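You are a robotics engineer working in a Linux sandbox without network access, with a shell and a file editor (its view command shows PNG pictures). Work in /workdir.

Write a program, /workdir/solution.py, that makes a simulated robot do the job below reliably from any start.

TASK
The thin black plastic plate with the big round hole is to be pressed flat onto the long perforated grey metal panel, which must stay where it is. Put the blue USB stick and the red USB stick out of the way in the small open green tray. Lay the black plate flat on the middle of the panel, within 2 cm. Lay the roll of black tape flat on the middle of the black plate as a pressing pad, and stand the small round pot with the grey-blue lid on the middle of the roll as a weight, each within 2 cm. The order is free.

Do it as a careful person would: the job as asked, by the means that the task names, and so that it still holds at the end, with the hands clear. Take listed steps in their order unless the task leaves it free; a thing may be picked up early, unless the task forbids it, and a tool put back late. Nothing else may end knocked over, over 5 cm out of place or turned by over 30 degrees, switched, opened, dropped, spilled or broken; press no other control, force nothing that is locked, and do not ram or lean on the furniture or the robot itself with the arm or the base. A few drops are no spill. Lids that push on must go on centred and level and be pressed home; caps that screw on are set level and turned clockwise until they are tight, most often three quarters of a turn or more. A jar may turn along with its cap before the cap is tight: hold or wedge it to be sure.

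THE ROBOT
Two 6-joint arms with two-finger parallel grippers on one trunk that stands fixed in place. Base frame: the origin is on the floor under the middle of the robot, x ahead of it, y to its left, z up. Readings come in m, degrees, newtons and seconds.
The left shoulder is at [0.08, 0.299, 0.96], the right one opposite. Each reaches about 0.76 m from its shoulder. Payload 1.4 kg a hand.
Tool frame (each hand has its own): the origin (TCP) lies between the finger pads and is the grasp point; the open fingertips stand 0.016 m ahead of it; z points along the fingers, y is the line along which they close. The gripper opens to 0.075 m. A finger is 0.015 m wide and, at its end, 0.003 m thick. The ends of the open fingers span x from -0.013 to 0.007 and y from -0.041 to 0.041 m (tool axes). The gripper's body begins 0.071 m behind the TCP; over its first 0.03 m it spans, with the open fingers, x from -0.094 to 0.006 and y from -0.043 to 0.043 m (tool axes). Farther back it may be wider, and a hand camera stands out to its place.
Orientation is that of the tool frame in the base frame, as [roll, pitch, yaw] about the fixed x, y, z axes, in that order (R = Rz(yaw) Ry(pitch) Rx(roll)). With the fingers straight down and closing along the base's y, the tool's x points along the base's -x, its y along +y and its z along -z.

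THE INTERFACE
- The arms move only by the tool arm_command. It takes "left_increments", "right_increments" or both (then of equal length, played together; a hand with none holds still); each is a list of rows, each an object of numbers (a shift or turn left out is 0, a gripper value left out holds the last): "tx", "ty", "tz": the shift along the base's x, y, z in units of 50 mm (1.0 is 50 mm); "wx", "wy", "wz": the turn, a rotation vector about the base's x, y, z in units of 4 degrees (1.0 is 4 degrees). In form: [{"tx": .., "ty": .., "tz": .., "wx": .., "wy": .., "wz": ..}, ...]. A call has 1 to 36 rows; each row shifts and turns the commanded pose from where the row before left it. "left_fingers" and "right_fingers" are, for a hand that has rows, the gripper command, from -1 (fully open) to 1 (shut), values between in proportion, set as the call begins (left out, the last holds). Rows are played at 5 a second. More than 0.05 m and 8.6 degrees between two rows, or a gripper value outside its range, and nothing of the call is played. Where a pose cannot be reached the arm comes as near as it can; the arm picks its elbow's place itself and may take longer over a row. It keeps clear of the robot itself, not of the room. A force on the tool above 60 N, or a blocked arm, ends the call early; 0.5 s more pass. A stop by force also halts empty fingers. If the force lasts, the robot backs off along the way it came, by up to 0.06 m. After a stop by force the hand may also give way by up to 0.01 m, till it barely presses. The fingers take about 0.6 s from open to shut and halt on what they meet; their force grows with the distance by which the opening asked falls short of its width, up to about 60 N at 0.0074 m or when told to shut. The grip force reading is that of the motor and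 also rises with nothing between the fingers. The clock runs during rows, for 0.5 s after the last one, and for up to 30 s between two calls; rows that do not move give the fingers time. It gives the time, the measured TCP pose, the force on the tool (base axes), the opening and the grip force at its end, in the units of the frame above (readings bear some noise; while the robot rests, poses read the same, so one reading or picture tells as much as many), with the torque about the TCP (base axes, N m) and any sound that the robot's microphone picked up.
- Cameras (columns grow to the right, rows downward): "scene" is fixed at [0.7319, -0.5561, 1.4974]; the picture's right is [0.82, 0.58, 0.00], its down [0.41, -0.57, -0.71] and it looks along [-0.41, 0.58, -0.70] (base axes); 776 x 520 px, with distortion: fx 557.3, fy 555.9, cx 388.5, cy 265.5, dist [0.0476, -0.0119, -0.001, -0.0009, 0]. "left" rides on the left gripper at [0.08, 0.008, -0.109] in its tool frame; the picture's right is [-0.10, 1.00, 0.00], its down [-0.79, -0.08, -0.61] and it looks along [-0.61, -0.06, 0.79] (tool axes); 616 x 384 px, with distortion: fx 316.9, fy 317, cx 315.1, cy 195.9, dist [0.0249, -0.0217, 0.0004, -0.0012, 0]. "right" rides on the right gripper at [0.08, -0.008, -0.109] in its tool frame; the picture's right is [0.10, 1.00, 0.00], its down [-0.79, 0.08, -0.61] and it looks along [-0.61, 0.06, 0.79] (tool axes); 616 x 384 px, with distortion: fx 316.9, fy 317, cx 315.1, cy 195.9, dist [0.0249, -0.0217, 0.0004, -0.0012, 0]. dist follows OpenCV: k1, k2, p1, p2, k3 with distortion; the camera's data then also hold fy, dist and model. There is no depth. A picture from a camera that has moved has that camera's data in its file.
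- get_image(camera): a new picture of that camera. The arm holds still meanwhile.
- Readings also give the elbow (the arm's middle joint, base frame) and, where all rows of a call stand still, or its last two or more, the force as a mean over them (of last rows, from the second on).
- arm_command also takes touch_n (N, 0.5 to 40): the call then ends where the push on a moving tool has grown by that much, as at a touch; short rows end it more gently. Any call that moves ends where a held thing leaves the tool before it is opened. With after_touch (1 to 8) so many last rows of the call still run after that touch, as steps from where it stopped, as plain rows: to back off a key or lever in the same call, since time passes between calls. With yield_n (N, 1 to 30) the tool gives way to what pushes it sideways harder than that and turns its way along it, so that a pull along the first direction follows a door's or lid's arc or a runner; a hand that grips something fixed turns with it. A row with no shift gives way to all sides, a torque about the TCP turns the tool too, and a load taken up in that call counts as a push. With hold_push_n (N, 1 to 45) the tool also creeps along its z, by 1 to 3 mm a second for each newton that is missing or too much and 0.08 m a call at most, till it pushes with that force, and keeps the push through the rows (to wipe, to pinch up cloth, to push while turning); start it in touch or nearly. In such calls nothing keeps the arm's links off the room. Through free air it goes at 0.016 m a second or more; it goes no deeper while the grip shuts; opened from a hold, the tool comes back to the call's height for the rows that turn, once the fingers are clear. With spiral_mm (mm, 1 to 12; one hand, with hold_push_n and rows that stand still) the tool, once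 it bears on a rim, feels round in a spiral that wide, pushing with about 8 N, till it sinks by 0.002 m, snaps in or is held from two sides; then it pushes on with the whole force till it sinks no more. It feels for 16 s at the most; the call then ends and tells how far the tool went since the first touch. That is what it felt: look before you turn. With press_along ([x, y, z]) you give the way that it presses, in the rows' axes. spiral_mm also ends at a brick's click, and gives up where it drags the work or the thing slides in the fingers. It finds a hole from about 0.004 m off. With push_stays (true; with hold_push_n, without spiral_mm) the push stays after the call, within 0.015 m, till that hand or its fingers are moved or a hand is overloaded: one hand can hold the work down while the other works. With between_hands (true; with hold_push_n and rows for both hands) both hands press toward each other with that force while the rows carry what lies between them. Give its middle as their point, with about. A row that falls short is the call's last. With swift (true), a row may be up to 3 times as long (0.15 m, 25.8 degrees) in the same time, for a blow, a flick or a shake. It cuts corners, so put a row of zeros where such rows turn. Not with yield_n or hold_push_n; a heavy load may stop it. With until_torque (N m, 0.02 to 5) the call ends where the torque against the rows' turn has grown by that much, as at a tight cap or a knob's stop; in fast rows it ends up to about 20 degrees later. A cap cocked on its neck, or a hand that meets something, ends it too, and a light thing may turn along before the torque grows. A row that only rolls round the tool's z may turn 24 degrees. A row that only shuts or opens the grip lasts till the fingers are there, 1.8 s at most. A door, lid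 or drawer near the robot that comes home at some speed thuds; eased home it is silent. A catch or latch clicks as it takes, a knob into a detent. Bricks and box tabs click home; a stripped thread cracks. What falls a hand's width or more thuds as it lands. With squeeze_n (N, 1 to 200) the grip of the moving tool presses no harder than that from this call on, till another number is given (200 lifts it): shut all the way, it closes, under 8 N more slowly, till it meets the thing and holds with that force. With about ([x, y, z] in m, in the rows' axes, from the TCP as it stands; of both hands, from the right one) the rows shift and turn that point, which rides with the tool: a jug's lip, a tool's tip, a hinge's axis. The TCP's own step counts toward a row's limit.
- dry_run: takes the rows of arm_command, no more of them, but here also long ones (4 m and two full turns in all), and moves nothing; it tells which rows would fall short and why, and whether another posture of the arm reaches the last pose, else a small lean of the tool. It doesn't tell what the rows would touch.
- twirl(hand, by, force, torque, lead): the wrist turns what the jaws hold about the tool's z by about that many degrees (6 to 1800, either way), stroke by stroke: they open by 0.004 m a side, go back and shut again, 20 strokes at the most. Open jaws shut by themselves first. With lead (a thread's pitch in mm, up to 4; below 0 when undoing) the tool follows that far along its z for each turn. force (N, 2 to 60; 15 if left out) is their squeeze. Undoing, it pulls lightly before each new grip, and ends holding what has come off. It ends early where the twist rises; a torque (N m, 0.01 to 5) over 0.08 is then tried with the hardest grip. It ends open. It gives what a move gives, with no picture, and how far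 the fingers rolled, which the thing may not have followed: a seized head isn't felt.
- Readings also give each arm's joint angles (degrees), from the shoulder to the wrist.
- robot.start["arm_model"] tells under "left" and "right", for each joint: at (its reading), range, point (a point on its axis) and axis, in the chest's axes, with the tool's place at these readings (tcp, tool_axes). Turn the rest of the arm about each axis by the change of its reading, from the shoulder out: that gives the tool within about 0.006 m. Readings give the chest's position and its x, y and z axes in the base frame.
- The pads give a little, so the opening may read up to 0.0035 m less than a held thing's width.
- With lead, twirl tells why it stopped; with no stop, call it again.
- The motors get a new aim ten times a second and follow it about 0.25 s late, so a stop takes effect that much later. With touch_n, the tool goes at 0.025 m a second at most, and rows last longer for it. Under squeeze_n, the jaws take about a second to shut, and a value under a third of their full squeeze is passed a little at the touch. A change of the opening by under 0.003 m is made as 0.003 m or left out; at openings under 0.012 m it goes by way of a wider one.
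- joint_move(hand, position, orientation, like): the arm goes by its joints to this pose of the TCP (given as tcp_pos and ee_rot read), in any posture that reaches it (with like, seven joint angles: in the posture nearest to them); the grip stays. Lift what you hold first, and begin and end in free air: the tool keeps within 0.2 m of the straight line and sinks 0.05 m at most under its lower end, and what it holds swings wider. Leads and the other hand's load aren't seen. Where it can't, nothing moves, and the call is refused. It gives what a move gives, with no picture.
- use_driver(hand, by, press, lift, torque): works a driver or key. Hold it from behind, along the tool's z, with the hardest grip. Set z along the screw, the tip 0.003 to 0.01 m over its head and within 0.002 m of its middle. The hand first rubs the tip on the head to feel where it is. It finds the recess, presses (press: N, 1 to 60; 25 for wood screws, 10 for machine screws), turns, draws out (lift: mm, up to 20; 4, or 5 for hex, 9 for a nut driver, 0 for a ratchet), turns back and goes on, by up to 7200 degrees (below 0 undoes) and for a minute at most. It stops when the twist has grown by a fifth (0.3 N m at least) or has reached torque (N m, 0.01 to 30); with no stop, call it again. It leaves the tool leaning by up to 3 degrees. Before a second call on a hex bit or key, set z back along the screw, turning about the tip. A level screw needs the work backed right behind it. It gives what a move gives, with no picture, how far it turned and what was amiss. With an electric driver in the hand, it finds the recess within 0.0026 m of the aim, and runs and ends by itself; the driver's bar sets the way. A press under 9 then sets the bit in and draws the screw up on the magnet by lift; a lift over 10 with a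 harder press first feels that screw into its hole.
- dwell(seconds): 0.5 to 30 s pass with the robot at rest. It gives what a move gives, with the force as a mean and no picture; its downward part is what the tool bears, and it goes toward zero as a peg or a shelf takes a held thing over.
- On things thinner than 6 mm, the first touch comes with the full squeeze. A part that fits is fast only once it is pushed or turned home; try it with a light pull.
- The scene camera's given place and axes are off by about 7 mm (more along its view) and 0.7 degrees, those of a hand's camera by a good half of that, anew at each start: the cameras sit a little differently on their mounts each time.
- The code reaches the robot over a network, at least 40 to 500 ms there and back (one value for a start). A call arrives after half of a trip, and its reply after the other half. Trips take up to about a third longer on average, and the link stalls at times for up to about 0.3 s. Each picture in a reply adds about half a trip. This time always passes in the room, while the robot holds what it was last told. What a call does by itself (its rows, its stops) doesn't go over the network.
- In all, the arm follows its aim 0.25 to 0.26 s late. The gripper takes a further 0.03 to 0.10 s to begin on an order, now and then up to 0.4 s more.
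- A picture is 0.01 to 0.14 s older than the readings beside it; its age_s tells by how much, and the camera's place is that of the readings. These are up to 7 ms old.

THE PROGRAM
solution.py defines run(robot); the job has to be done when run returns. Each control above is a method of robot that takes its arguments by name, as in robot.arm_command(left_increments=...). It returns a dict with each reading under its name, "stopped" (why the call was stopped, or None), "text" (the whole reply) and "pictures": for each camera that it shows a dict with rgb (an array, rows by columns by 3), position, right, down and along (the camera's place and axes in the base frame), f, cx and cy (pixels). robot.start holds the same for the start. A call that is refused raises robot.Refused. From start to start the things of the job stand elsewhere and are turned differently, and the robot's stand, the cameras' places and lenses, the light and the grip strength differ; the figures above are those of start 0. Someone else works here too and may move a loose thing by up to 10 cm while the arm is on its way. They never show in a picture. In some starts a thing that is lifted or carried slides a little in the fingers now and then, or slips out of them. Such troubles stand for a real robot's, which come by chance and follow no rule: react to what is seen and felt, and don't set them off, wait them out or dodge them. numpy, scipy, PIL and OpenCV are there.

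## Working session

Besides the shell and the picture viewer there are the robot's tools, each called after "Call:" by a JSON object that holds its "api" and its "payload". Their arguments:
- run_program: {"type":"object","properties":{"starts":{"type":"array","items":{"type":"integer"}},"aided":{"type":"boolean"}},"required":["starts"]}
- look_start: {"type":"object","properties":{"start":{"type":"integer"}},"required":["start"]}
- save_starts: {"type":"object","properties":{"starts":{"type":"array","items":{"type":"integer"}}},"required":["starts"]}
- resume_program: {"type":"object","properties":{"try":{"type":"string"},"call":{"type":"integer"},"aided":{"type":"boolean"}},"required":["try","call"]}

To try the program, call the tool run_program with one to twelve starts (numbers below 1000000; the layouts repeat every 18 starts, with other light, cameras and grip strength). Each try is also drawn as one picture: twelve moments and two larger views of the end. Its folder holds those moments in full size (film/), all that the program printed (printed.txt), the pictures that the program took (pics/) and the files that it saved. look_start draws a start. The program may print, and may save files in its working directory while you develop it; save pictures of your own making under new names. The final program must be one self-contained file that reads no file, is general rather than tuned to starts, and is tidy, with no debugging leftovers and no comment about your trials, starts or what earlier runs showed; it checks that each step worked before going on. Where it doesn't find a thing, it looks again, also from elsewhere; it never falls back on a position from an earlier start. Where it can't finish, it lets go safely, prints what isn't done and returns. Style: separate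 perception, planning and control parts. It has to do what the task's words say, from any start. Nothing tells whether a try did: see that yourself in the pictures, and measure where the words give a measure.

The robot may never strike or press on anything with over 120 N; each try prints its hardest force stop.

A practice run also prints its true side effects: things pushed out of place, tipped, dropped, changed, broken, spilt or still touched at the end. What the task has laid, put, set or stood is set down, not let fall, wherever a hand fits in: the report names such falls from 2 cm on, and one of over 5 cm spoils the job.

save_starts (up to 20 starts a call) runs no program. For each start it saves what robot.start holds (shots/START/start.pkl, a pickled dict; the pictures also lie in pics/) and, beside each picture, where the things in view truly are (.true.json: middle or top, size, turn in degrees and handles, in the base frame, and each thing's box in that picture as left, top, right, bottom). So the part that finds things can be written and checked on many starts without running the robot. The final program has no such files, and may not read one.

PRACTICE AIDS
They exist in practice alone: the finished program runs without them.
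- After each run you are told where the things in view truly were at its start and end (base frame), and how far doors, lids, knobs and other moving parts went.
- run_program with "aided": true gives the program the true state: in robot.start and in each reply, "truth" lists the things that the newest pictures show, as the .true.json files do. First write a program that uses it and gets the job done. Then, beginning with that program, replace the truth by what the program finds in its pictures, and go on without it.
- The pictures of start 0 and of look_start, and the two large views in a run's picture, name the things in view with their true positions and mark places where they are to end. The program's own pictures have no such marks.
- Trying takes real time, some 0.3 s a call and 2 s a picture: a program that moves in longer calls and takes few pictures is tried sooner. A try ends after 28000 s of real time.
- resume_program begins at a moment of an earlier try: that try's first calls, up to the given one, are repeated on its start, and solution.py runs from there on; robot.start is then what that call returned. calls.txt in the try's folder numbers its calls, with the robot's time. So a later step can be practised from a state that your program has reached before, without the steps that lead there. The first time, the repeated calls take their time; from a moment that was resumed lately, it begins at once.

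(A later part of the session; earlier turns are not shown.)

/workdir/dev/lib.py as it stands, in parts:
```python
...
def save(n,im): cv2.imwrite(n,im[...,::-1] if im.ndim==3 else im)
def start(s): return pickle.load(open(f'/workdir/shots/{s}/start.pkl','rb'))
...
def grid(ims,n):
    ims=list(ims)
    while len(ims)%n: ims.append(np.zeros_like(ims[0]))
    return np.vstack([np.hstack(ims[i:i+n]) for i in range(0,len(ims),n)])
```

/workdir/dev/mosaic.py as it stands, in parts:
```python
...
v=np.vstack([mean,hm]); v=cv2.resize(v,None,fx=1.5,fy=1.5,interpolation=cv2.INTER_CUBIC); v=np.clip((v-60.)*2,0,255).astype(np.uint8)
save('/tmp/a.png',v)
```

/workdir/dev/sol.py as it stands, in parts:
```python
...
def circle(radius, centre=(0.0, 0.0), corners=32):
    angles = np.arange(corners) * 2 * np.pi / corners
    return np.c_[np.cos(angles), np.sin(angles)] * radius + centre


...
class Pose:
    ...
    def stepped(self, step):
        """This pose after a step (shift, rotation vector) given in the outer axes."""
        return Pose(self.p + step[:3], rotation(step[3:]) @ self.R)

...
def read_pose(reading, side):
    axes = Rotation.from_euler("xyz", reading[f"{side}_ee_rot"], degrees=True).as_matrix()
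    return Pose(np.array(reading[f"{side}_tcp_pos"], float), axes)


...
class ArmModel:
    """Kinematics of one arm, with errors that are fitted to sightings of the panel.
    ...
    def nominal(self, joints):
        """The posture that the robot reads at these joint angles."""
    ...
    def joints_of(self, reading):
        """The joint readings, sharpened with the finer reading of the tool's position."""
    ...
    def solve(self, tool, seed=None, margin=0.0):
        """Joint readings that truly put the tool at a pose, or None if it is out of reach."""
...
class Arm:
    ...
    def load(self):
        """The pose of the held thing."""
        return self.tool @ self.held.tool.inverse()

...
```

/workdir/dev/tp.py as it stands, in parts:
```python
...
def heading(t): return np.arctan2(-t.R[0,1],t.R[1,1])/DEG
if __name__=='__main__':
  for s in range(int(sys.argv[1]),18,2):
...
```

Call:
{"api": "run_program", "payload": {"starts": [6,12,3], "aided": true}}

```text
start 6: the program ran to its end; ended at 397 s after 245 calls; force stops 0; side effects: none; picture: runs/011_start6/film.png
truly, at the start (base frame, m): usb stick middle [0.579, 0.185, 0.727], turned 94.0 degrees; green sorting tray top [0.63, 0.411, 0.722], turned -4.0 degrees; usb stick middle [0.485, 0.219, 0.727], turned 94.0 degrees; black fan cover middle [0.41, 0.309, 0.723], turned 94.0 degrees; keyboard backing plate middle [0.518, 0.07, 0.722], turned 94.0 degrees; insulating tape middle [0.584, -0.207, 0.73], turned -59.0 degrees; thermal paste pot middle [0.549, -0.298, 0.734], turned 94.0 degrees; paste pot lid middle [0.549, -0.298, 0.747], turned 94.0 degrees; paste spreader middle [0.457, 0.508, 0.724], turned 169.0 degrees
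truly, at the end (base frame, m): usb stick middle [0.645, 0.401, 0.729], turned -169.0 degrees; green sorting tray top [0.632, 0.411, 0.722], turned -4.0 degrees; usb stick middle [0.614, 0.415, 0.729], turned -137.0 degrees; black fan cover middle [0.53, 0.069, 0.725], turned 93.0 degrees; keyboard backing plate middle [0.519, 0.07, 0.722], turned 94.0 degrees; insulating tape middle [0.53, 0.073, 0.736], turned -25.0 degrees; thermal paste pot middle [0.53, 0.075, 0.759], turned 133.0 degrees; paste spreader middle [0.457, 0.508, 0.724], turned 169.0 degrees; paste pot lid middle [0.53, 0.075, 0.772], turned 133.0 degrees; black brush middle [0.451, 0.617, 0.728], turned 176.0 degrees; green sorting tray middle [0.632, 0.411, 0.736], turned -4.0 degrees
truly, parts that move: top middle drawer unit drawer slides from 0 (shut) to 455 (open) mm: 0 at the start, 0 to 0 on the way, 0 at the end; laptop lid turns from 0 (shut) to 125 (open) degrees: -0 at the start, -0 to -0 on the way, -0 at the end; alcohol spray trigger turns from 0 (shut) to 20 (open) degrees: -0 at the start, -0 to -0 on the way, -0 at the end; bench scale tare button slides from 0 (shut) to 2 (open) mm: -0 at the start, -0 to -0 on the way, -0 at the end; spray bottle trigger turns from 0 (shut) to 20 (open) degrees: -0 at the start, -0 to -0 on the way, -0 at the end

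The black plate is in its place.
[176   287s] GRASP tape roll right yaw 0 pitch 35 roll 0 w 62 (582.4,-208.2,710.0 0)
[179   294s]     confirm tape roll (584.4,-208.2,710.0 0) col 0.99 edge 1.08 vis 1.00 err [ 3.5 -1.2] yaw 0 tilt 0
[184   300s]     confirm tape roll (584.3,-207.1,710.0 0) col 0.98 edge 1.03 vis 1.00 err [ 3.4 -0.1] yaw 0 tilt 0
[189   309s]   grip 61.1 17.2 tip z 7.1
[189   309s]   release (520.8,65.1,716.0 34) pitch 35 roll 0 gap 0
[193   315s]     confirm black plate (520.9,69.6,712.0 93) col 0.54 edge 1.07 vis 0.75 err [-2.   3.6] yaw 1 tilt 0
[193   315s]   release (520.9,69.6,716.0 33) pitch 35 roll 0 gap 0
[200   325s]   touch True miss [4.3 1.1 4.1] [-0.1, 1.1, 0.8]
[200   325s]   let go, opening 61.1
[203   329s]     confirm black plate (525.5,70.3,712.0 93) col 0.78 edge 1.18 vis 0.65 err [-0.4  2.3] yaw 0 tilt 0
[203   329s]     confirm tape roll (526.4,74.9,716.0 0) col 0.91 edge 0.95 vis 1.00 err [0.5 2.9] yaw 0 tilt 0
The tape roll is in its place.
[203   329s] GRASP pot right yaw 0 pitch 35 roll 0 w 45 (547.2,-301.1,710.0 0)
[206   335s]     confirm pot (550.8,-302.1,710.0 0) col 0.89 edge 0.95 vis 1.00 err [ 4.9 -4.1] yaw 0 tilt 0
[210   340s]     confirm pot (549.7,-302.6,710.0 0) col 0.90 edge 0.97 vis 1.00 err [ 3.8 -4.6] yaw 0 tilt 0
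[220   354s]   grip 45.1 17.4 tip z 6.4
[220   354s]   release (526.4,74.9,735.0 40) pitch 35 roll 0 gap 0
[223   361s]     confirm tape roll (523.7,75.1,716.0 0) col 0.96 edge 0.98 vis 1.00 err [-2.2  3.1] yaw 0 tilt 0
[223   361s]   release (523.7,75.1,735.0 40) pitch 35 roll 0 gap 0
[236   378s]   touch True miss [1.7 1.  1.2] [2.7, 3.0, 1.2]
[236   378s]   let go, opening 45.1
[239   382s]     confirm pot (527.6,76.8,735.0 0) col 0.93 edge 1.05 vis 1.00 err [0.7 1.8] yaw 0 tilt 0
The pot is in its place.
[239   382s] REVIEW
[242   390s]     panel score 0.37 (513.8,68.5,712.0 94)
[242   390s]     confirm pot (525.3,73.7,735.0 0) col 0.93 edge 0.88 vis 0.91 err [-1.6 -1.3] yaw 0 tilt 0
[242   390s]     confirm black plate (525.2,67.9,712.0 93) col 0.85 edge 1.21 vis 0.66 err [-1.7 -1.1] yaw 0 tilt 0
[244   394s]     confirm green tray (623.1,415.0,710.0 -4) col 0.75 edge 0.99 vis 0.85 err [-5.9  4. ] yaw 0 tilt 0
[244   394s]     confirm red USB stick (608.0,418.9,712.0 -136) col 0.83 edge 0.77 vis 1.00 err [-2.9  3.9] yaw 1 tilt 0
[244   394s]     confirm blue USB stick (642.2,406.1,712.0 -168) col 0.79 edge 1.00 vis 1.00 err [0.3 5.1] yaw 1 tilt 0
The job is done.
[245   397s] cpu 23s

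start 12: the program ran to its end; ended at 41 s after 14 calls; force stops 0; side effects: none; picture: runs/011_start12/film.png
truly, at the start (base frame, m): usb stick middle [0.531, 0.122, 0.728], turned 84.0 degrees; green sorting tray top [0.664, 0.326, 0.723], turned -157.0 degrees; usb stick middle [0.445, 0.171, 0.728], turned 84.0 degrees; black fan cover middle [0.53, 0.276, 0.724], turned 84.0 degrees; keyboard backing plate middle [0.452, 0.019, 0.723], turned 84.0 degrees; insulating tape middle [0.373, -0.211, 0.731], turned -78.0 degrees; thermal paste pot middle [0.419, -0.349, 0.735], turned 84.0 degrees; broken white clip middle [0.433, -0.103, 0.725], turned 94.0 degrees; paste spreader middle [0.467, 0.461, 0.725], turned 159.0 degrees; paste pot lid middle [0.419, -0.349, 0.748], turned 84.0 degrees; green sorting tray middle [0.664, 0.326, 0.737], turned -157.0 degrees; black brush middle [0.48, 0.57, 0.729], turned 166.0 degrees; alcohol spray trigger middle [0.658, 0.561, 0.902], turned to -0.0 degrees (shut 0.0, open 20.0)
truly, at the end (base frame, m): usb stick middle [0.531, 0.122, 0.728], turned 84.0 degrees; green sorting tray top [0.664, 0.326, 0.723], turned -157.0 degrees; usb stick middle [0.445, 0.171, 0.728], turned 84.0 degrees; black fan cover middle [0.53, 0.276, 0.724], turned 84.0 degrees; keyboard backing plate middle [0.452, 0.019, 0.723], turned 84.0 degrees; insulating tape middle [0.373, -0.211, 0.731], turned -78.0 degrees; thermal paste pot middle [0.419, -0.349, 0.735], turned 84.0 degrees; paste pot lid middle [0.419, -0.349, 0.748], turned 84.0 degrees; paste spreader middle [0.467, 0.461, 0.725], turned 159.0 degrees; white connector middle [0.622, -0.346, 0.92], turned 137.0 degrees; power jack lead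 middle [0.652, -0.431, 0.918]; black brush middle [0.48, 0.57, 0.729], turned 166.0 degrees; green sorting tray middle [0.664, 0.326, 0.737], turned -157.0 degrees; purple lid middle [0.66, -0.566, 0.891], turned 80.0 degrees
truly, parts that move: alcohol spray trigger turns from 0 (shut) to 20 (open) degrees: -0 at the start, -0 to -0 on the way, -0 at the end; laptop lid turns from 0 (shut) to 125 (open) degrees: -0 at the start, -0 to -0 on the way, -0 at the end; top middle drawer unit drawer slides from 0 (shut) to 455 (open) mm: 0 at the start, 0 to 0 on the way, 0 at the end
[  0     0s]     no sighting
[  0     0s] panel (427.1,15.9,728.0 86)
[  0     0s] true panel (452.0,19.0,724.0 84)
[  5    15s] friction left [25. 55. 17. 24. 30. 24.]
Giving up: the left arm cannot reach a pose.
Not in place: red USB stick, blue USB stick, black plate, tape roll, pot
[ 14    40s] cpu 8s

start 3: the program ran to its end; ended at 355 s after 237 calls; force stops 0; side effects: none; picture: runs/011_start3/film.png
truly, at the start (base frame, m): usb stick middle [0.528, 0.144, 0.734], turned 90.0 degrees; green sorting tray top [0.666, 0.38, 0.729], turned 108.0 degrees; usb stick middle [0.437, 0.185, 0.734], turned 89.0 degrees; black fan cover middle [0.479, 0.326, 0.73], turned 89.0 degrees; keyboard backing plate middle [0.459, 0.034, 0.729], turned 89.0 degrees; insulating tape middle [0.486, -0.188, 0.737], turned -129.0 degrees; thermal paste pot middle [0.462, -0.336, 0.741], turned 89.0 degrees; broken white clip middle [0.452, -0.09, 0.731], turned 100.0 degrees; paste spreader middle [0.43, 0.475, 0.731], turned 164.0 degrees; black brush middle [0.433, 0.585, 0.735], turned 171.0 degrees; green sorting tray middle [0.666, 0.38, 0.743], turned 108.0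 degrees; paste pot lid middle [0.462, -0.336, 0.754], turned 89.0 degrees; alcohol spray trigger middle [0.611, 0.593, 0.908], turned to -0.0 degrees (shut 0.0, open 20.0); alcohol spray middle [0.641, 0.593, 0.84], turned -1.0 degrees
truly, at the end (base frame, m): usb stick middle [0.667, 0.374, 0.736], turned 155.0 degrees; green sorting tray top [0.665, 0.38, 0.729], turned 109.0 degrees; usb stick middle [0.657, 0.401, 0.736], turned 169.0 degrees; black fan cover middle [0.464, 0.03, 0.732], turned 90.0 degrees; keyboard backing plate middle [0.459, 0.034, 0.729], turned 90.0 degrees; insulating tape middle [0.467, 0.035, 0.743], turned -42.0 degrees; thermal paste pot middle [0.467, 0.038, 0.766], turned 119.0 degrees; paste spreader middle [0.43, 0.475, 0.731], turned 164.0 degrees; white connector middle [0.659, -0.309, 0.926], turned 130.0 degrees; black brush middle [0.433, 0.585, 0.735], turned 171.0 degrees; paste pot lid middle [0.467, 0.038, 0.779], turned 119.0 degrees; power jack lead middle [0.69, -0.395, 0.924]; alcohol spray trigger middle [0.611, 0.593, 0.908], turned to -0.0 degrees (shut 0.0, open 20.0); green sorting tray middle [0.665, 0.38, 0.743], turned 109.0 degrees
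truly, parts that move: alcohol spray trigger turns from 0 (shut) to 20 (open) degrees: -0 at the start, -0 to -0 on the way, -0 at the end; laptop lid turns from 0 (shut) to 125 (open) degrees: -0 at the start, -0 to -0 on the way, -0 at the end; top middle drawer unit drawer slides from 0 (shut) to 455 (open) mm: 0 at the start, 0 to 0 on the way, 0 at the end
he black plate is in its place.
[173   261s] GRASP tape roll right yaw 340 pitch 35 roll 0 w 62 (485.1,-184.0,734.0 0)
[176   267s]     confirm tape roll (489.2,-185.6,734.0 0) col 0.99 edge 1.09 vis 1.00 err [ 1.2 -1.8] yaw 0 tilt 0
[181   273s]     confirm tape roll (489.6,-186.5,734.0 0) col 0.99 edge 1.02 vis 1.00 err [ 1.7 -2.7] yaw 0 tilt 0
[186   280s]   grip 60.1 19.4 tip z 4.7
[186   280s]   release (462.2,32.8,740.0 90) pitch 35 roll 0 gap 0
[190   286s]     confirm black plate (462.6,40.6,736.0 88) col 0.62 edge 1.10 vis 0.59 err [0.5 6.8] yaw 3 tilt 0
[190   286s]   release (462.6,40.6,740.0 88) pitch 35 roll 0 gap 0
[200   298s]   touch True miss [ 1.1  1.4 -0. ] [-2.1, -1.4, 1.2]
[200   298s]   let go, opening 60.1
[203   302s]     confirm black plate (462.1,35.0,736.0 90) col 0.60 edge 0.88 vis 0.47 err [-0.   1.3] yaw 1 tilt 0
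[203   302s]     confirm tape roll (464.8,39.3,740.0 0) col 0.97 edge 1.00 vis 1.00 err [0.7 1.5] yaw 0 tilt 0
The tape roll is in its place.
[203   302s] GRASP pot right yaw 350 pitch 35 roll 0 w 45 (463.7,-332.5,734.0 0)
[206   308s]     confirm pot (466.7,-335.9,734.0 0) col 0.93 edge 0.98 vis 1.00 err [ 0.1 -3.6] yaw 0 tilt 0
[209   311s]     confirm pot (467.1,-335.2,734.0 0) col 0.94 edge 0.99 vis 1.00 err [ 0.6 -2.9] yaw 0 tilt 0
[215   320s]   grip 46.1 18.5 tip z 6.6
[215   320s]   release (464.8,39.3,759.0 30) pitch 35 roll 0 gap 0
[218   326s]     confirm tape roll (465.0,40.6,740.0 0) col 0.98 edge 0.96 vis 1.00 err [0.9 2.9] yaw 0 tilt 0
[218   326s]   release (465.0,40.6,759.0 30) pitch 35 roll 0 gap 0
[228   337s]   touch True miss [ 3.1  0.8 -0.1] [3.4, 3.9, 0.2]
[228   337s]   let go, opening 46.1
[231   341s]     confirm pot (467.1,42.3,759.0 0) col 0.95 edge 1.06 vis 1.00 err [2.1 0.5] yaw 0 tilt 0
The pot is in its place.
[231   341s] REVIEW
[234   348s]     panel score 0.38 (456.4,36.9,736.0 90)
[234   348s]     confirm pot (464.8,40.8,759.0 0) col 0.90 edge 0.84 vis 0.91 err [-0.2 -1. ] yaw 0 tilt 0
[234   348s]     confirm black plate (461.0,32.8,736.0 90) col 0.88 edge 1.24 vis 0.63 err [-1.2 -1. ] yaw 1 tilt 0
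[236   352s]     confirm green tray (657.5,388.0,734.0 110) col 0.75 edge 1.05 vis 0.91 err [0.5 0.8] yaw 0 tilt 0
[236   352s]     confirm red USB stick (653.4,408.8,736.0 171) col 0.77 edge 0.71 vis 1.00 err [4.8 0.7] yaw 1 tilt 0
[236   352s]     confirm blue USB stick (663.6,382.0,736.0 155) col 0.80 edge 0.73 vis 1.00 err [4.5 0.8] yaw 1 tilt 0
The job is done.
[237   355s] cpu 22s
```

```bash
cd /workdir/runs; ls 011_start6 | head -20; head -60 011_start6/printed.txt | cut -c1-170; grep -h "friction" 011_start*/printed.txt
```

```text
calls.txt
ctl.pkl
film
film.png
pics
printed.txt
solution.py
views.pkl
[  0     0s] panel (514.9,70.0,712.0 94)
[  0     0s] true panel (518.0,70.0,723.0 94)
[  5    13s] friction left [18. 33. 32. 18. 29. 24.]
[ 17    38s] calibrated left 6 misfit [1.9 0.9 0.9 2.1 1.6 1.2] tips [-0.3  0.1  0.4 -0.2] off [ 0.5  0.2 -0.2  0.5  2.9 -0. ] [-0.8 -4.5 -7.4 -0.5 -0.   1.7] [172.  156.
[ 22    49s] friction right [22. 44. 23. 23. 39. 28.]
[ 34    78s] calibrated right 6 misfit [1.3 0.6 2.6 1.3 0.8 1.3] tips [ 0.1 -0.  -0.2  0.1] off [ 1.  -0.6 -0.5 -2.1  2.  -3.3] [ -9.7  -2.8 -10.2  -0.2  -1.1  -5.4] [160
[ 35    78s]     search green tray (624.5,411.7,710.0 -4) col 0.93 edge 0.97 vis 1.00 err [-2.4  0.7] yaw 0 tilt 0
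[ 35    78s]     search black plate (374.9,332.5,710.0 5) col 0.40 edge 0.46 vis 1.00 err [-32.   23.5] yaw 89 tilt 0
[ 35    78s]     search black plate (766.8,70.9,710.0 3) col 0.58 edge 0.63 vis 0.36 err [ 359.9 -238.1] yaw 91 tilt 0
[ 35    78s]     search black plate (896.4,-150.2,710.0 -28) col 0.39 edge 0.52 vis 1.00 err [ 489.5 -459.2] yaw 122 tilt 0
[ 35    78s]     search black plate (405.4,311.6,710.0 94) col 0.88 edge 1.21 vis 0.91 err [-1.6  2.6] yaw 0 tilt 0
[ 35    78s]     search tape roll (582.4,-208.2,710.0 0) col 0.85 edge 1.03 vis 1.00 err [ 1.5 -1.2] yaw 0 tilt 0
[ 35    78s]     search pot (547.2,-301.1,710.0 0) col 0.80 edge 1.01 vis 1.00 err [ 1.3 -3.1] yaw 0 tilt 0
[ 35    78s]     search pot (547.2,-301.1,710.0 0) col 0.80 edge 1.02 vis 1.00 err [ 1.2 -3.1] yaw 0 tilt 0
[ 35    78s]     search red USB stick (480.1,216.8,712.0 93) col 0.86 edge 0.85 vis 1.00 err [-1.8 -2.2] yaw 1 tilt 0
[ 35    78s]     search red USB stick (693.6,-32.5,710.0 84) col 0.46 edge 0.50 vis 1.00 err [ 117.7 -217.5] yaw 10 tilt 12
[ 35    78s]     search red USB stick (480.1,216.9,712.0 93) col 0.86 edge 0.85 vis 1.00 err [-1.8 -2.1] yaw 1 tilt 0
[ 35    78s]     search blue USB stick (574.3,183.0,712.0 94) col 0.80 edge 0.81 vis 1.00 err [-1.6 -2. ] yaw 0 tilt 12
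[ 35    78s]     search blue USB stick (476.6,505.2,710.0 169) col 0.27 edge 0.56 vis 1.00 err [ -5.4 286.2] yaw 75 tilt 0
[ 35    78s] GRASP red USB stick left yaw 273 pitch 30 roll 0 w 18 (480.1,216.9,712.0 93)
[ 39    96s]     confirm red USB stick (479.3,218.9,712.0 94) col 0.84 edge 0.91 vis 1.00 err [-2.6 -0.1] yaw 0 tilt 0
[ 44   102s]     confirm red USB stick (479.6,218.5,712.0 95) col 0.83 edge 0.88 vis 1.00 err [-2.3 -0.5] yaw 1 tilt 0
[ 52   112s]   touch True miss [ 0.5 -0.2 -1.2] [5.5, 0.4, 1.1]
[ 56   116s]   lift 1.9 [0.6 0.5 3.2] calls 4
[ 57   120s]   grip 17.0 17.7 tip z 6.1
[ 57   120s]   release (606.6,413.0,712.0 -134) pitch 30 roll 0 gap 6
[ 60   128s]     confirm green tray (621.1,414.4,710.0 -4) col 0.94 edge 0.99 vis 0.77 err [-5.8  3.4] yaw 0 tilt 0
[ 60   128s]   release (603.1,415.7,712.0 -134) pitch 30 roll 0 gap 6
[ 74   145s]   touch True miss [3.1 1.3 3.3] [4.5, 0.8, 0.5]
[ 74   145s]   let go, opening 17.0
[ 77   149s]     confirm green tray (623.8,413.2,710.0 -5) col 0.87 edge 1.03 vis 0.89 err [-3.1  2.2] yaw 1 tilt 0
[ 77   149s]     confirm red USB stick (609.5,418.9,712.0 -136) col 0.85 edge 0.76 vis 1.00 err [-0.4  4.9] yaw 0 tilt 0
The red USB stick is in its place.
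[ 77   149s] GRASP blue USB stick left yaw 274 pitch 35 roll 0 w 18 (574.3,183.0,712.0 94)
[ 80   158s]     confirm blue USB stick (574.1,188.2,712.0 94) col 0.76 edge 0.85 vis 1.00 err [-2.8  4.2] yaw 0 tilt 11
[ 85   164s]     confirm blue USB stick (574.2,189.0,712.0 94) col 0.77 edge 0.74 vis 1.00 err [-2.8  5. ] yaw 0 tilt 11
[ 99   180s]   touch True miss [ 2.6 -2.  -3.6] [9.1, -0.1, 0.1]
[101   182s]   lift 1.7 [-3.4  0.1  3. ] calls 2
[102   185s]   grip 18.1 17.2 tip z 3.5
[102   185s]   release (635.2,406.2,712.0 -155) pitch 35 roll 0 gap 4
[105   192s]     confirm green tray (619.3,413.8,710.0 -3) col 0.87 edge 0.96 vis 0.57 err [-7.6  2.8] yaw 1 tilt 0
[105   192s]   release (630.7,401.2,712.0 -163) pitch 35 roll -8 gap 1
[119   210s]   touch True miss [2.7 2.9 2.3] [7.7, 1.0, 0.9]
[119   210s]   let go, opening 18.1
[122   215s]     confirm green tray (623.7,414.9,710.0 -4) col 0.79 edge 1.05 vis 0.95 err [-5.2  3.9] yaw 0 tilt 0
[122   215s]     confirm blue USB stick (644.4,406.2,712.0 -168) col 0.76 edge 0.96 vis 1.00 err [2.5 5.2] yaw 1 tilt 0
The blue USB stick is in its place.
[122   215s] GRASP black plate left yaw 4 pitch 15 roll 0 w 20 (405.4,311.6,710.0 94)
[125   219s]     confirm black plate (404.5,311.0,710.0 93) col 0.91 edge 1.20 vis 1.00 err [-2.4  2. ] yaw 1 tilt 0
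[131   226s]     confirm black plate (424.6,315.9,710.0 94) col 0.02 edge 0.54 vis 0.85 err [-66.3  -4. ] yaw 5 tilt 0
[131   226s]     search black plate (487.0,330.6,710.0 -82) col 0.63 edge 0.54 vis 0.38 err [-3.9 10.6] yaw 179 tilt 0
[131   226s]     search black plate (452.7,288.7,710.0 -177) col 0.30 edge 0.54 vis 0.67 err [-38.2 -31.3] yaw 84 tilt 0
A step failed: the black plate is no longer under the hand.
[133   231s] GRASP black plate left yaw 3 pitch 15 roll 0 w 20 (404.5,311.0,710.0 93)
[136   234s]     confirm black plate (424.5,316.4,710.0 94) col 0.05 edge 0.49 vis 0.95 err [-66.4  -3.6] yaw 5 tilt 0
[136   234s]     search black plate (487.9,324.3,710.0 99) col 0.93 edge 1.24 vis 0.87 err [-3.1  4.3] yaw 0 tilt 0
[136   234s]     search black plate (487.9,324.2,710.0 99) col 0.93 edge 1.23 vis 0.87 err [-3.   4.2] yaw 0 tilt 0
[136   234s] GRASP black plate left yaw 9 pitch 15 roll 0 w 20 (487.9,324.3,710.0 99)
[138   237s]     confirm black plate (487.4,323.3,710.0 99) col 0.93 edge 1.24 vis 1.00 err [-3.5  3.3] yaw 0 tilt 0
[144   244s]     confirm black plate (486.1,322.0,710.0 98) col 0.89 edge 1.15 vis 0.87 err [-4.8  2. ] yaw 1 tilt 0
[  5    15s] friction left [25. 55. 17. 24. 30. 24.]
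[  5    12s] friction left [19. 38. 47. 17. 29. 37.]
[ 22    54s] friction right [23. 34. 36. 25. 29. 26.]
[  5    13s] friction left [18. 33. 32. 18. 29. 24.]
[ 22    49s] friction right [22. 44. 23. 23. 39. 28.]
```

```bash
cd /workdir/dev; cat > an2.py <<'EOF'
import pickle,sys,glob,numpy as np
L=pickle.load(open(glob.glob(f'/workdir/runs/{sys.argv[1]}/ctl.pkl')[0],'rb')); prev={}
f=lambda v,w=5,p=1:' '.join(f'{x:{w}.{p}f}' for x in v)
for n,side,steps,q,p,lead,op,F in L:
    if int(sys.argv[2])<=n<=int(sys.argv[3]) and side in prev:
        print(n,side[0],f'{len(steps):2d} cmd',f(steps.sum(0)[:3]*1000),'| d',f((p-prev[side][1])*1000),'| p',f(p*1000),'| dq',f(np.degrees(q-prev[side][0]),5,2),'|',''.join('+' if x>0 else '-' for x in lead),f'{op*1000:.0f}',F)
    prev[side]=(q,p)
EOF
python3 an2.py 011_start6 193 239
```

```text
194 r  8 cmd -49.5  71.2  -8.1 | d -51.5  74.0  -7.5 | p 515.2  66.1 749.0 | dq  9.96  1.26 -1.11  0.77  6.87  9.02 | ++-+++ 61 [-4.1, -4.6, 1.1]
195 r  3 cmd  -2.1   1.0  -7.9 | d  -0.2   1.1  -5.2 | p 515.0  67.2 743.8 | dq  0.00  0.58  0.18 -0.91 -0.31  0.09 | +++--+ 61 [4.0, 2.1, 0.4]
196 r  2 cmd   4.2  -6.7  -3.0 | d   2.4  -3.1  -3.4 | p 517.4  64.1 740.4 | dq -0.22  0.18  0.59 -1.00  0.62  0.11 | -++-++ 61 [2.5, 1.9, 1.9]
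197 r  2 cmd  -5.7   7.1  -1.1 | d  -3.3   4.2  -0.3 | p 514.1  68.2 740.1 | dq  0.28  0.01  0.04 -0.06 -0.89 -0.23 | ++-+-- 61 [-8.4, -5.8, 2.6]
198 r  2 cmd   4.9  -7.3  -3.0 | d   3.5  -3.2   0.3 | p 517.6  65.1 740.4 | dq -0.33  0.27 -0.66  0.52  0.48  0.26 | -+-+++ 61 [0.5, 1.7, 1.1]
199 r  2 cmd  -7.0   5.1  -4.8 | d  -0.9   4.5  -0.1 | p 516.7  69.6 740.2 | dq  0.33 -0.01  0.35 -1.05 -0.31 -0.38 | +++--- 61 [1.2, 0.3, 3.5]
200 r  2 cmd   7.8  -4.9   8.9 | d   2.7  -2.6   0.7 | p 519.4  67.0 740.9 | dq -0.30 -0.03 -0.05 -0.03  0.31  0.31 | -++-++ 61 [-0.1, 1.1, 0.8]
201 r  3 cmd   0.0   0.0   0.0 | d  -0.0  -0.1  -0.2 | p 519.4  66.8 740.7 | dq  0.01 -0.00  0.05 -0.05  0.05  0.00 | -++-++ 75 [0.1, -0.3, 0.9]
202 r 11 cmd -49.7 -26.1  87.8 | d -52.4 -34.3  74.3 | p 467.0  32.5 815.0 | dq  0.80 -21.13 21.83  0.73  0.55  0.30 | +-+-++ 75 [5.0, 2.8, -0.9]
204 r 13 cmd  15.8 -329.6  -7.3 | d  16.7 -334.2  -1.8 | p 483.7 -301.7 813.2 | dq -39.43 -19.09 33.16 -14.48 -3.61 -4.51 | -+---- 75 [0.6, 0.2, 0.5]
205 r  3 cmd   0.0   0.0   0.0 | d   0.5   1.5   0.2 | p 484.2 -300.2 813.4 | dq  0.12  0.00  0.02 -0.17 -0.20  0.01 | -+---- 69 [0.6, 0.7, -0.8]
207 r  6 cmd  57.7  -3.0 -31.5 | d  59.4  -1.5 -26.8 | p 543.6 -301.7 786.6 | dq -0.27 13.72 -15.53  1.49 -0.31 -0.41 | -+-+-- 69 [-4.5, 0.9, 1.6]
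208 r  3 cmd   2.0  -2.7  -9.4 | d   0.7  -1.7  -8.8 | p 544.3 -303.4 777.8 | dq  0.03  1.44 -0.35 -0.68  0.69  0.02 | -+--+- 69 [-2.5, 0.7, 0.9]
209 r  2 cmd  -3.5   3.6  -6.1 | d  -0.8   1.5  -4.5 | p 543.5 -301.9 773.3 | dq -0.02  0.61 -0.02 -0.22 -0.58 -0.04 | -++--- 69 [-1.2, 0.6, 1.7]
211 r  2 cmd  -0.7  -2.9  -4.6 | d   0.7  -1.9  -4.1 | p 544.2 -303.8 769.2 | dq -0.08  0.54  0.33 -1.17  0.41  0.00 | -++-+- 69 [1.1, 0.7, 1.9]
212 r  2 cmd   1.5   7.2   6.8 | d  -1.4   3.8  -1.5 | p 542.7 -300.0 767.8 | dq  0.31 -0.07  0.59 -0.57 -0.40  0.01 | +-+--- 69 [2.0, -0.5, -1.1]
213 r  2 cmd   1.4  -8.5   2.5 | d  -1.1  -4.3  -0.7 | p 541.6 -304.3 767.1 | dq -0.34  0.03 -0.01  0.29  0.49  0.04 | ---++- 69 [1.1, 1.4, -1.7]
214 r  2 cmd   1.2   7.7   1.9 | d  -0.2   3.6  -0.1 | p 541.4 -300.7 767.0 | dq  0.25 -0.01  0.01  0.06 -0.50 -0.03 | +--+-- 69 [0.2, -0.3, -1.1]
215 r  2 cmd   1.5  -7.8   1.7 | d   1.3  -3.4   1.9 | p 542.7 -304.1 768.9 | dq -0.33 -0.05 -0.43  0.43  0.20 -0.01 | ---++- 69 [2.1, 0.9, -2.0]
216 r  3 cmd  -4.1   5.3 -18.7 | d   4.6   2.1  -2.9 | p 547.3 -302.1 766.0 | dq  0.27  0.63  0.35 -2.31  0.09  0.01 | +++-+- 69 [0.1, -0.4, 2.3]
217 r  3 cmd  -4.7   1.8  -9.7 | d  -6.7   1.4 -12.6 | p 540.6 -300.7 753.4 | dq  0.06  1.21  0.70 -0.49 -0.27  0.11 | +++--- 69 [-1.8, -1.0, 1.2]
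218 r  3 cmd   5.3  -7.9  -8.0 | d   0.7  -4.3 -11.3 | p 541.3 -304.9 742.1 | dq -0.35  1.82 -0.22 -1.42  0.39 -0.16 | -+--+- 69 [-2.5, 1.0, 1.1]
219 r  3 cmd  -1.7   8.3 -11.4 | d   1.4   4.2  -9.7 | p 542.7 -300.7 732.4 | dq  0.28  1.52  0.24 -2.23 -0.61  0.07 | +++--- 69 [1.0, -0.7, -0.5]
220 r  7 cmd   0.0   0.0   0.0 | d   1.1  -0.5   0.1 | p 543.7 -301.2 732.4 | dq -0.10  0.06  0.00 -0.34 -0.14 -0.01 | +++--- 45 [-1.3, -0.7, 1.4]
221 r  4 cmd   4.8  -0.1  46.1 | d  -3.9   0.7  30.9 | p 539.9 -300.5 763.3 | dq  0.09 -4.85 -0.30  5.88  0.05  0.10 | +--+-- 45 [0.5, -0.3, -2.4]
222 r 22 cmd  33.7 299.8   0.5 | d  37.3 304.3  13.1 | p 577.2   3.8 776.4 | dq 29.10 24.75 -51.58 26.20 -5.36 -8.41 | ++-+-- 45 [-7.5, -4.6, -0.6]
224 r  7 cmd -55.0  66.0  -0.3 | d -59.9  65.9 -14.1 | p 517.3  69.7 762.4 | dq  9.22 -2.08  7.20 -4.61  4.94  7.10 | +-+-++ 45 [11.4, 7.8, -3.0]
225 r  2 cmd  -0.1  -0.5   6.7 | d  -0.8  -1.6   1.7 | p 516.5  68.1 764.0 | dq -0.06 -0.41  0.33  0.33 -0.07 -0.39 | +-+++- 45 [2.0, 1.1, -3.7]
226 r  2 cmd   5.0   5.4   9.2 | d   4.3   4.4  10.4 | p 520.8  72.6 774.4 | dq  0.05 -0.45 -1.04  0.14  0.05  0.51 | +---++ 45 [7.3, 5.3, -3.3]
227 r  2 cmd  -4.0  -3.6  -7.2 | d  -1.4  -1.6  -3.4 | p 519.4  71.0 771.1 | dq -0.02 -0.07  0.83 -0.50 -0.05 -0.41 | +-+-+- 45 [6.0, 4.9, -2.2]
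228 r  2 cmd  -4.9  -2.8 -10.6 | d  -2.9  -1.4  -3.2 | p 516.5  69.6 767.9 | dq  0.07 -0.05  0.61  0.03  0.11  0.36 | ++++++ 45 [3.6, 2.1, -1.6]
229 r  2 cmd   2.7   3.9   4.6 | d   1.7   2.5   4.2 | p 518.2  72.1 772.1 | dq -0.01  0.13 -1.10  0.61 -0.42 -0.24 | ++-+-- 45 [-9.9, -8.0, -0.1]
230 r  3 cmd   1.1  -3.6 -10.2 | d   3.7   0.4  -0.2 | p 521.8  72.5 771.9 | dq -0.03 -0.07  0.61 -1.58  0.55 -0.07 | +++-+- 45 [0.3, 0.3, 1.2]
231 r  3 cmd  -6.8  -0.9  -8.5 | d  -3.7  -1.2  -7.7 | p 518.1  71.3 764.2 | dq  0.00  0.67  0.06  0.33 -0.41  0.20 | ++++-+ 45 [1.4, 1.2, 1.5]
232 r  2 cmd   3.1  -1.2  -2.4 | d   0.5  -0.5  -5.3 | p 518.6  70.8 759.0 | dq  0.05  0.45  0.41 -0.96  0.44  0.11 | +++-++ 45 [-2.8, -2.3, 1.1]
233 r  2 cmd   1.4  -2.3  -2.9 | d   1.1  -1.3  -0.2 | p 519.8  69.5 758.8 | dq -0.27  0.13 -0.27  0.22 -0.45 -0.25 | -++--- 45 [-4.8, -2.6, 1.1]
234 r  2 cmd  -3.0   3.2  -3.1 | d  -0.8   2.3  -0.0 | p 519.0  71.8 758.8 | dq  0.27 -0.04  0.22 -0.47  0.28  0.34 | +++-++ 45 [1.7, -0.4, 1.7]
235 r  2 cmd   1.0  -3.3  -2.9 | d   1.6  -1.7  -0.3 | p 520.5  70.1 758.5 | dq -0.27  0.09 -0.12  0.04 -0.31 -0.44 | -++--- 45 [-2.6, -2.6, 2.9]
236 r  2 cmd   0.6   2.3   8.8 | d  -0.4   1.6   0.6 | p 520.1  71.7 759.1 | dq  0.17 -0.10  0.17 -0.32  0.14  0.21 | +++-++ 45 [2.7, 3.0, 1.2]
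237 r  3 cmd   0.0   0.0   0.0 | d  -1.0  -0.7  -0.6 | p 519.2  70.9 758.5 | dq  0.06  0.07 -0.15  0.47  0.22  0.12 | +++-++ 69 [-3.9, -2.8, 0.3]
238 r 11 cmd -41.9 -34.0  87.9 | d -43.0 -37.0  77.9 | p 476.1  33.9 836.4 | dq -0.23 -20.81 20.65  0.53  0.02 -0.06 | +-+-++ 69 [6.5, 4.8, -1.2]
```

```bash
cd /workdir/dev; cat > an3.py <<'EOF'
from sol import *
import pickle,sys,glob,lib
import matplotlib; matplotlib.use('Agg'); import matplotlib.pyplot as plt
def load(run,s,side):
    L=pickle.load(open(f'/workdir/runs/{run}_start{s}/ctl.pkl','rb')); st=lib.start(s); m=ArmModel(st,side); m.errors[:]=0
    cmd=read_pose(st,side); qc=m.joints_of(st); q0=qc; out=[]
    for n,sd,steps,q,p,lead,op,F in L:
        if sd!=side: continue
        path=[]
        for x in steps:
            cmd=cmd.stepped(x); r=m.solve(cmd,qc)
            if r is None: print('unreach',n)
            else: qc=r
            path.append(qc)
        P=m.nominal(q); arm=P.points[5]-P.points; lever=arm[:,0]*P.axes[:,1]-arm[:,1]*P.axes[:,0]
        out.append(dict(n=n,e=qc-q,dq=q-q0,q=q,lever=lever,path=np.array(path),F=F)); q0=q
    return out
if __name__=='__main__':
    fig,ax=plt.subplots(4,6,figsize=(20,12))
    for r,(s,side) in enumerate(((6,'left'),(6,'right'),(3,'left'),(3,'right'))):
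        D=load('011',s,side); e=np.degrees([d['e'] for d in D]); dq=np.degrees([d['dq'] for d in D]); lv=np.array([d['lever'] for d in D])
        for j in range(6):
            x=lv[:,j] if j in(1,2,3) else np.arange(len(D))
            for sel,c in ((dq[:,j]>2,'r'),((dq[:,j]>0.15)&(dq[:,j]<=2),'orange'),(dq[:,j]<-2,'b'),((dq[:,j]<-0.15)&(dq[:,j]>=-2),'c')):
                ax[r,j].plot(x[sel],e[sel,j],'.',color=c)
            ax[r,j].grid(); ax[r,j].set_title(f'{s} {side} j{j}')
    plt.tight_layout(); plt.savefig('/tmp/a.png',dpi=80)
EOF
python3 an3.py
```

```text
Traceback (most recent call last):
  File "/workdir/dev/an3.py", line 3, in <module>
    import matplotlib; matplotlib.use('Agg'); import matplotlib.pyplot as plt
    ^^^^^^^^^^^^^^^^^
ModuleNotFoundError: No module named 'matplotlib'
```

```bash
cd /workdir/dev; cat > plot.py <<'EOF'
import numpy as np,cv2,lib
COL=dict(r=(220,0,0),o=(255,160,0),b=(0,0,220),c=(0,190,200),k=(0,0,0),g=(0,160,0))
def panel(series,title,w=300,h=230,ystep=0.5):
    im=np.full((h,w,3),255,np.uint8); X=np.concatenate([s[0] for s in series]); Y=np.concatenate([s[1] for s in series])
    x0,x1,y0,y1=X.min(),X.max()+1e-9,Y.min()-0.05,Y.max()+0.05
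    fx=lambda x:int(30+(x-x0)/(x1-x0)*(w-38)); fy=lambda y:int(h-16-(y-y0)/(y1-y0)*(h-32))
    for y in np.arange(np.ceil(y0/ystep),y1/ystep)*ystep:
        cv2.line(im,(30,fy(y)),(w-8,fy(y)),(210,210,210)); cv2.putText(im,f'{y:.1f}',(0,fy(y)+4),0,0.35,(0,0,0))
    for x,y,c in series:
        for a,b in zip(x,y): cv2.circle(im,(fx(a),fy(b)),2,COL[c],-1)
    cv2.putText(im,title,(40,11),0,0.4,(0,0,0)); cv2.putText(im,f'{x0:.2f}',(25,h-3),0,0.35,(0,0,0)); cv2.putText(im,f'{x1:.2f}',(w-42,h-3),0,0.35,(0,0,0))
    return im
def show(ims,n): lib.save('/tmp/a.png',lib.grid(ims,n))
EOF
python3 - <<'EOF'
s=open('an3.py').read()
s=s.replace("import matplotlib; matplotlib.use('Agg'); import matplotlib.pyplot as plt","import plot")
s=s[:s.index("if __name__")]+'''if __name__=='__main__':
    ims=[]
    for r,(s,side) in enumerate(((6,'left'),(6,'right'),(3,'left'),(3,'right'))):
        D=load('011',s,side); e=np.degrees([d['e'] for d in D]); dq=np.degrees([d['dq'] for d in D]); lv=np.array([d['lever'] for d in D])
        for j in range(6):
            x=lv[:,j] if j in(1,2,3) else np.arange(len(D))
            ims.append(plot.panel([(x[sel],e[sel,j],c) for sel,c in (((dq[:,j]>0.15)&(dq[:,j]<=2),'o'),((dq[:,j]<-0.15)&(dq[:,j]>=-2),'c'),(dq[:,j]>2,'r'),(dq[:,j]<-2,'b'))],f'{s} {side} j{j}'))
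    plot.show(ims,6)
'''
open('an3.py','w').write(s)
EOF
python3 an3.py
```

```text
(no output)
```

View /tmp/a.png

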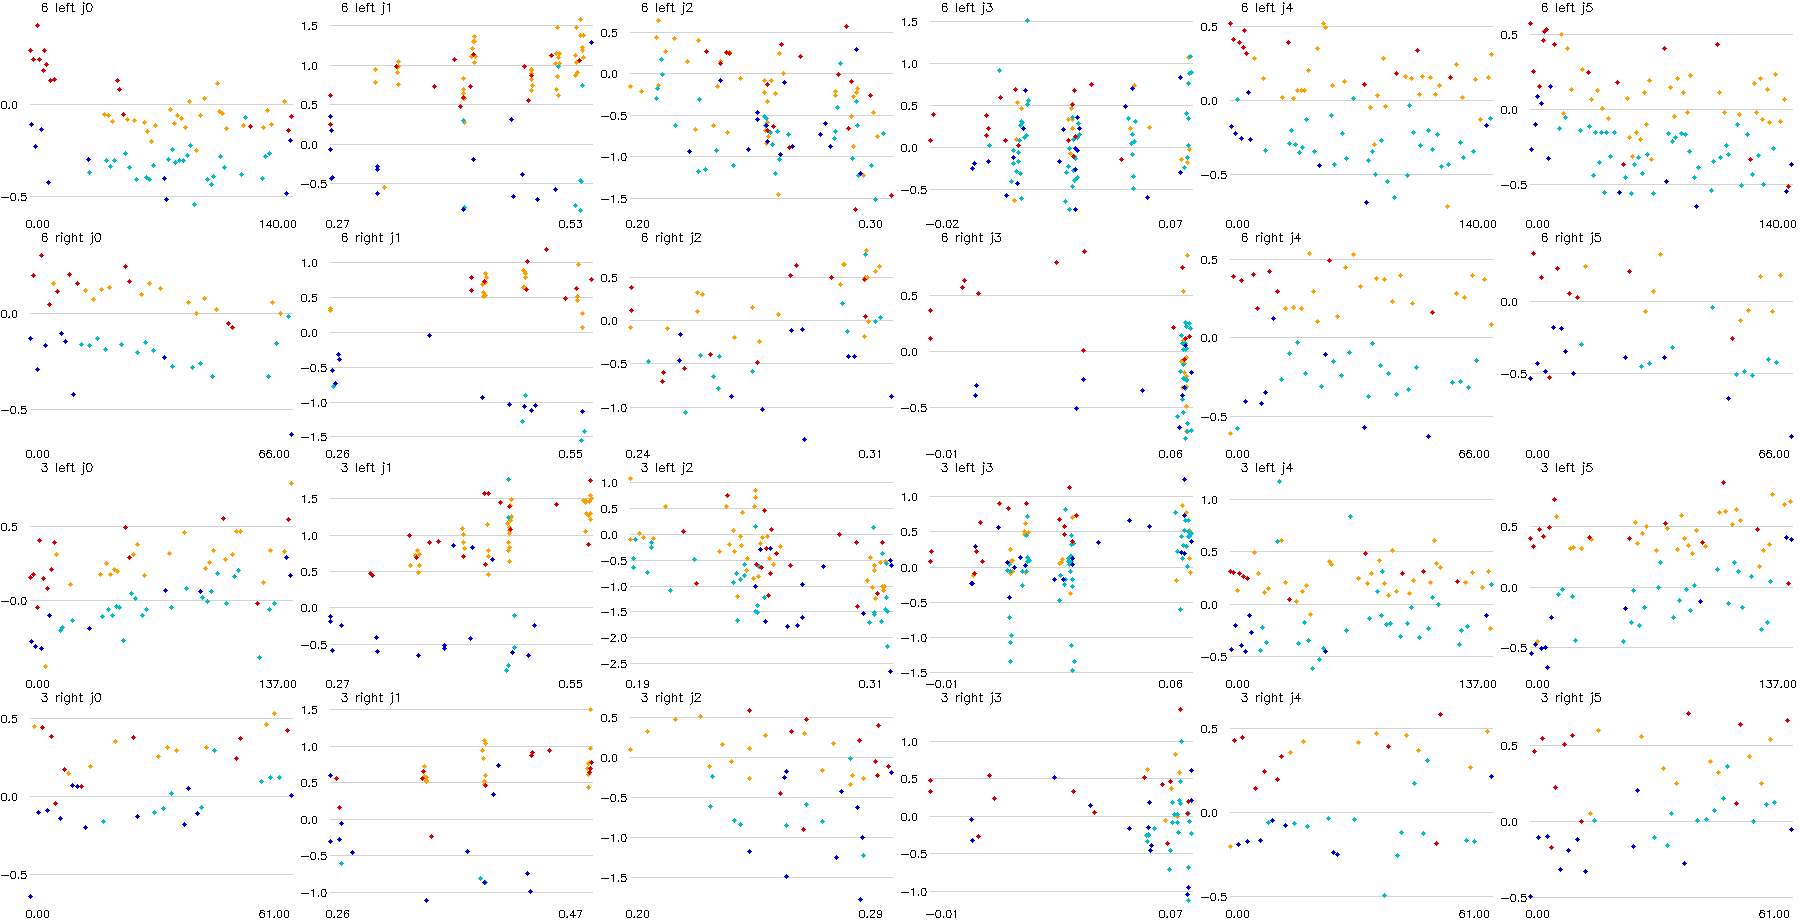

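```bash
cd /workdir/dev; sed -n 61,72p ../runs/011_start6/printed.txt | cut -c1-150; python3 an2.py 011_start6 152 176 | cut -c1-150
```

```text
[154   255s]   touch True miss [1.3 0.9 0.5] [-3.5, -1.6, 2.5]
[155   259s]   grip 19.2 17.1 tip z 0.3
[155   259s]   release (518.2,65.7,712.0 94) pitch 15 roll 0 gap 180
[168   278s]   touch True miss [ 2.5 -1.8  0.4] [-2.3, 1.9, 2.2]
[168   278s]   let go, opening 19.2
[173   284s]   lift 1.5 [0.5 0.5 2.1] calls 5
[176   287s]     panel score 0.38 (514.5,69.2,712.0 94)
[176   287s]     confirm black plate (520.8,65.1,712.0 94) col 0.93 edge 1.21 vis 1.00 err [-2.1 -0.9] yaw 0 tilt 0
The black plate is in its place.
[176   287s] GRASP tape roll right yaw 0 pitch 35 roll 0 w 62 (582.4,-208.2,710.0 0)
[179   294s]     confirm tape roll (584.4,-208.2,710.0 0) col 0.99 edge 1.08 vis 1.00 err [ 3.5 -1.2] yaw 0 tilt 0
[184   300s]     confirm tape roll (584.3,-207.1,710.0 0) col 0.98 edge 1.03 vis 1.00 err [ 3.4 -0.1] yaw 0 tilt 0
152 l  2 cmd  -1.8   1.2  -2.9 | d  -0.3   1.3  -0.5 | p 474.1 379.5 726.4 | dq -0.24  0.06  0.01 -0.06 -0.25 -0.42 | -++--- 40 [1.1, -1.1, 7.3]
153 l  2 cmd  -0.8  -4.1  -3.0 | d  -0.0  -1.9  -0.2 | p 474.0 377.6 726.2 | dq  0.25  0.02  0.02  0.05  0.00  0.08 | +++--- 40 [-2.4, -0.3, 5.9]
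154 l  2 cmd   4.4   1.8   9.1 | d   0.0   1.4   0.7 | p 474.1 378.9 726.9 | dq -0.20 -0.08 -0.05  0.08 -0.07 -0.09 | +++--- 40 [-3.5, -1.6, 2.5]
155 l  7 cmd   0.0   0.0   0.0 | d   0.9   0.0  -0.1 | p 475.0 378.9 726.8 | dq  0.15  0.00  0.05 -0.30  0.28 -0.17 | +++--- 19 [0.9, 0.6, 3.0]
156 l  4 cmd   5.0   1.0  49.3 | d  -3.2  -1.1  35.7 | p 471.8 377.8 762.5 | dq -0.04 -4.78 -1.21  6.79 -0.29 -0.03 | +--+-- 19 [1.8, -0.1, -2.1]
157 l 19 cmd  31.2 -257.5   2.0 | d  38.2 -255.0   9.9 | p 510.1 122.8 772.4 | dq 32.26 10.87 -23.10 12.59  7.29 28.33 | ++-+++ 19 [-3.0, 1.4, -0.6]
158 l  2 cmd  -1.9  -1.4  -4.0 | d  -1.4   0.0  -3.8 | p 508.7 122.8 768.6 | dq  0.11  0.71 -0.46  0.34 -0.08 -0.99 | ++-+-- 19 [-5.0, 2.3, 0.3]
159 l  3 cmd  -2.0   0.2 -12.7 | d  -0.2  -0.8  -9.1 | p 508.5 122.0 759.5 | dq  0.03  0.88  0.58 -1.49 -0.13  0.26 | +++--+ 19 [5.6, -1.6, 0.7]
160 l  3 cmd   0.9   2.1 -10.1 | d   0.1   0.7 -10.6 | p 508.6 122.8 748.9 | dq -0.03  1.00  0.73 -1.80  0.24  0.32 | +++-++ 19 [5.6, -1.7, -0.2]
161 l  3 cmd   0.2   0.2 -10.0 | d  -1.2   1.3 -10.4 | p 507.4 124.0 738.5 | dq -0.06  1.21  0.24 -1.03 -0.01 -0.39 | +++-+- 19 [-1.3, 1.3, 1.0]
162 l  2 cmd   0.8  -3.3  -4.0 | d  -1.1  -1.4  -6.2 | p 506.3 122.6 732.3 | dq  0.12  0.79  0.01 -0.57 -0.19  0.17 | +++--+ 19 [-3.0, 2.3, 1.1]
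163 l  2 cmd   4.2   4.3  -3.0 | d   3.9   1.1  -1.9 | p 510.2 123.8 730.4 | dq -0.19  0.27  0.00 -0.99  0.39  0.30 | -++-++ 19 [-3.0, 1.2, 0.7]
164 l  2 cmd  -3.2  -5.2  -2.9 | d   1.1  -3.3  -0.7 | p 511.3 120.5 729.7 | dq  0.19  0.12 -0.02 -0.63 -0.44 -0.32 | +++--- 19 [-0.5, 0.4, 1.1]
165 l  2 cmd  -2.2   7.0  -3.3 | d   0.1   2.8  -1.2 | p 511.4 123.3 728.6 | dq -0.27 -0.01  0.32 -0.26  0.11 -0.13 | -++++- 19 [-1.1, -1.2, 2.1]
166 l  2 cmd   0.2  -5.4  -0.2 | d  -0.5  -2.3   0.2 | p 510.9 121.0 728.8 | dq  0.30  0.12 -0.30  0.27  0.12  0.20 | ++-+++ 19 [-6.3, 3.2, 1.6]
167 l  2 cmd  -5.5   4.3  -5.7 | d   0.6   1.3  -0.5 | p 511.6 122.3 728.3 | dq -0.23  0.09 -0.04 -0.03 -0.13  0.19 | -+++-+ 19 [0.7, -1.1, 4.5]
168 l  2 cmd   7.5  -5.9   9.2 | d  -0.3  -1.5   0.5 | p 511.3 120.8 728.8 | dq  0.19 -0.07  0.01 -0.02  0.02 -0.01 | +++--- 19 [-2.3, 1.9, 2.2]
169 l  2 cmd   0.9  -0.3   6.8 | d  -0.0  -0.1   0.4 | p 511.3 120.7 729.2 | dq -0.01 -0.05  0.01 -0.00 -0.17 -0.49 | +-++-- 19 [2.9, -0.8, -0.3]
170 l  2 cmd   0.6   1.3   1.0 | d   0.3   0.5   0.1 | p 511.6 121.2 729.3 | dq -0.02 -0.01 -0.00  0.03  0.25  0.48 | +-++++ 19 [5.4, -1.6, -0.8]
171 l  2 cmd  -0.9  -2.0   1.1 | d  -0.4  -0.6   0.1 | p 511.2 120.6 729.4 | dq  0.05 -0.02  0.03  0.01 -0.09  0.02 | +-++-+ 19 [4.7, -1.4, -0.2]
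172 l  2 cmd   3.9  -1.2   3.8 | d  -0.4   0.2   0.3 | p 510.8 120.8 729.7 | dq -0.02 -0.01 -0.06  0.22 -0.07 -0.01 | +--+-+ 19 [-0.8, 0.9, -2.3]
173 l  2 cmd   1.1   1.6   0.5 | d   1.1   0.5   1.2 | p 511.8 121.3 730.9 | dq  0.02 -0.05 -0.21  0.19  0.42  0.30 | +--+++ 19 [5.0, -1.1, -1.9]
174 l  3 cmd   0.0   0.0   0.0 | d  -1.4   0.0  -0.3 | p 510.5 121.3 730.6 | dq  0.04  0.03 -0.02  0.31 -0.03  0.04 | +--+++ 31 [-0.1, 0.6, -2.0]
175 l  9 cmd -26.7  -0.1  77.0 | d -21.3  -1.0  77.7 | p 489.2 120.3 808.3 | dq  0.98 -11.95  3.29  8.88 -0.02  0.94 | +-++++ 31 [5.2, -2.6, -1.5]
```

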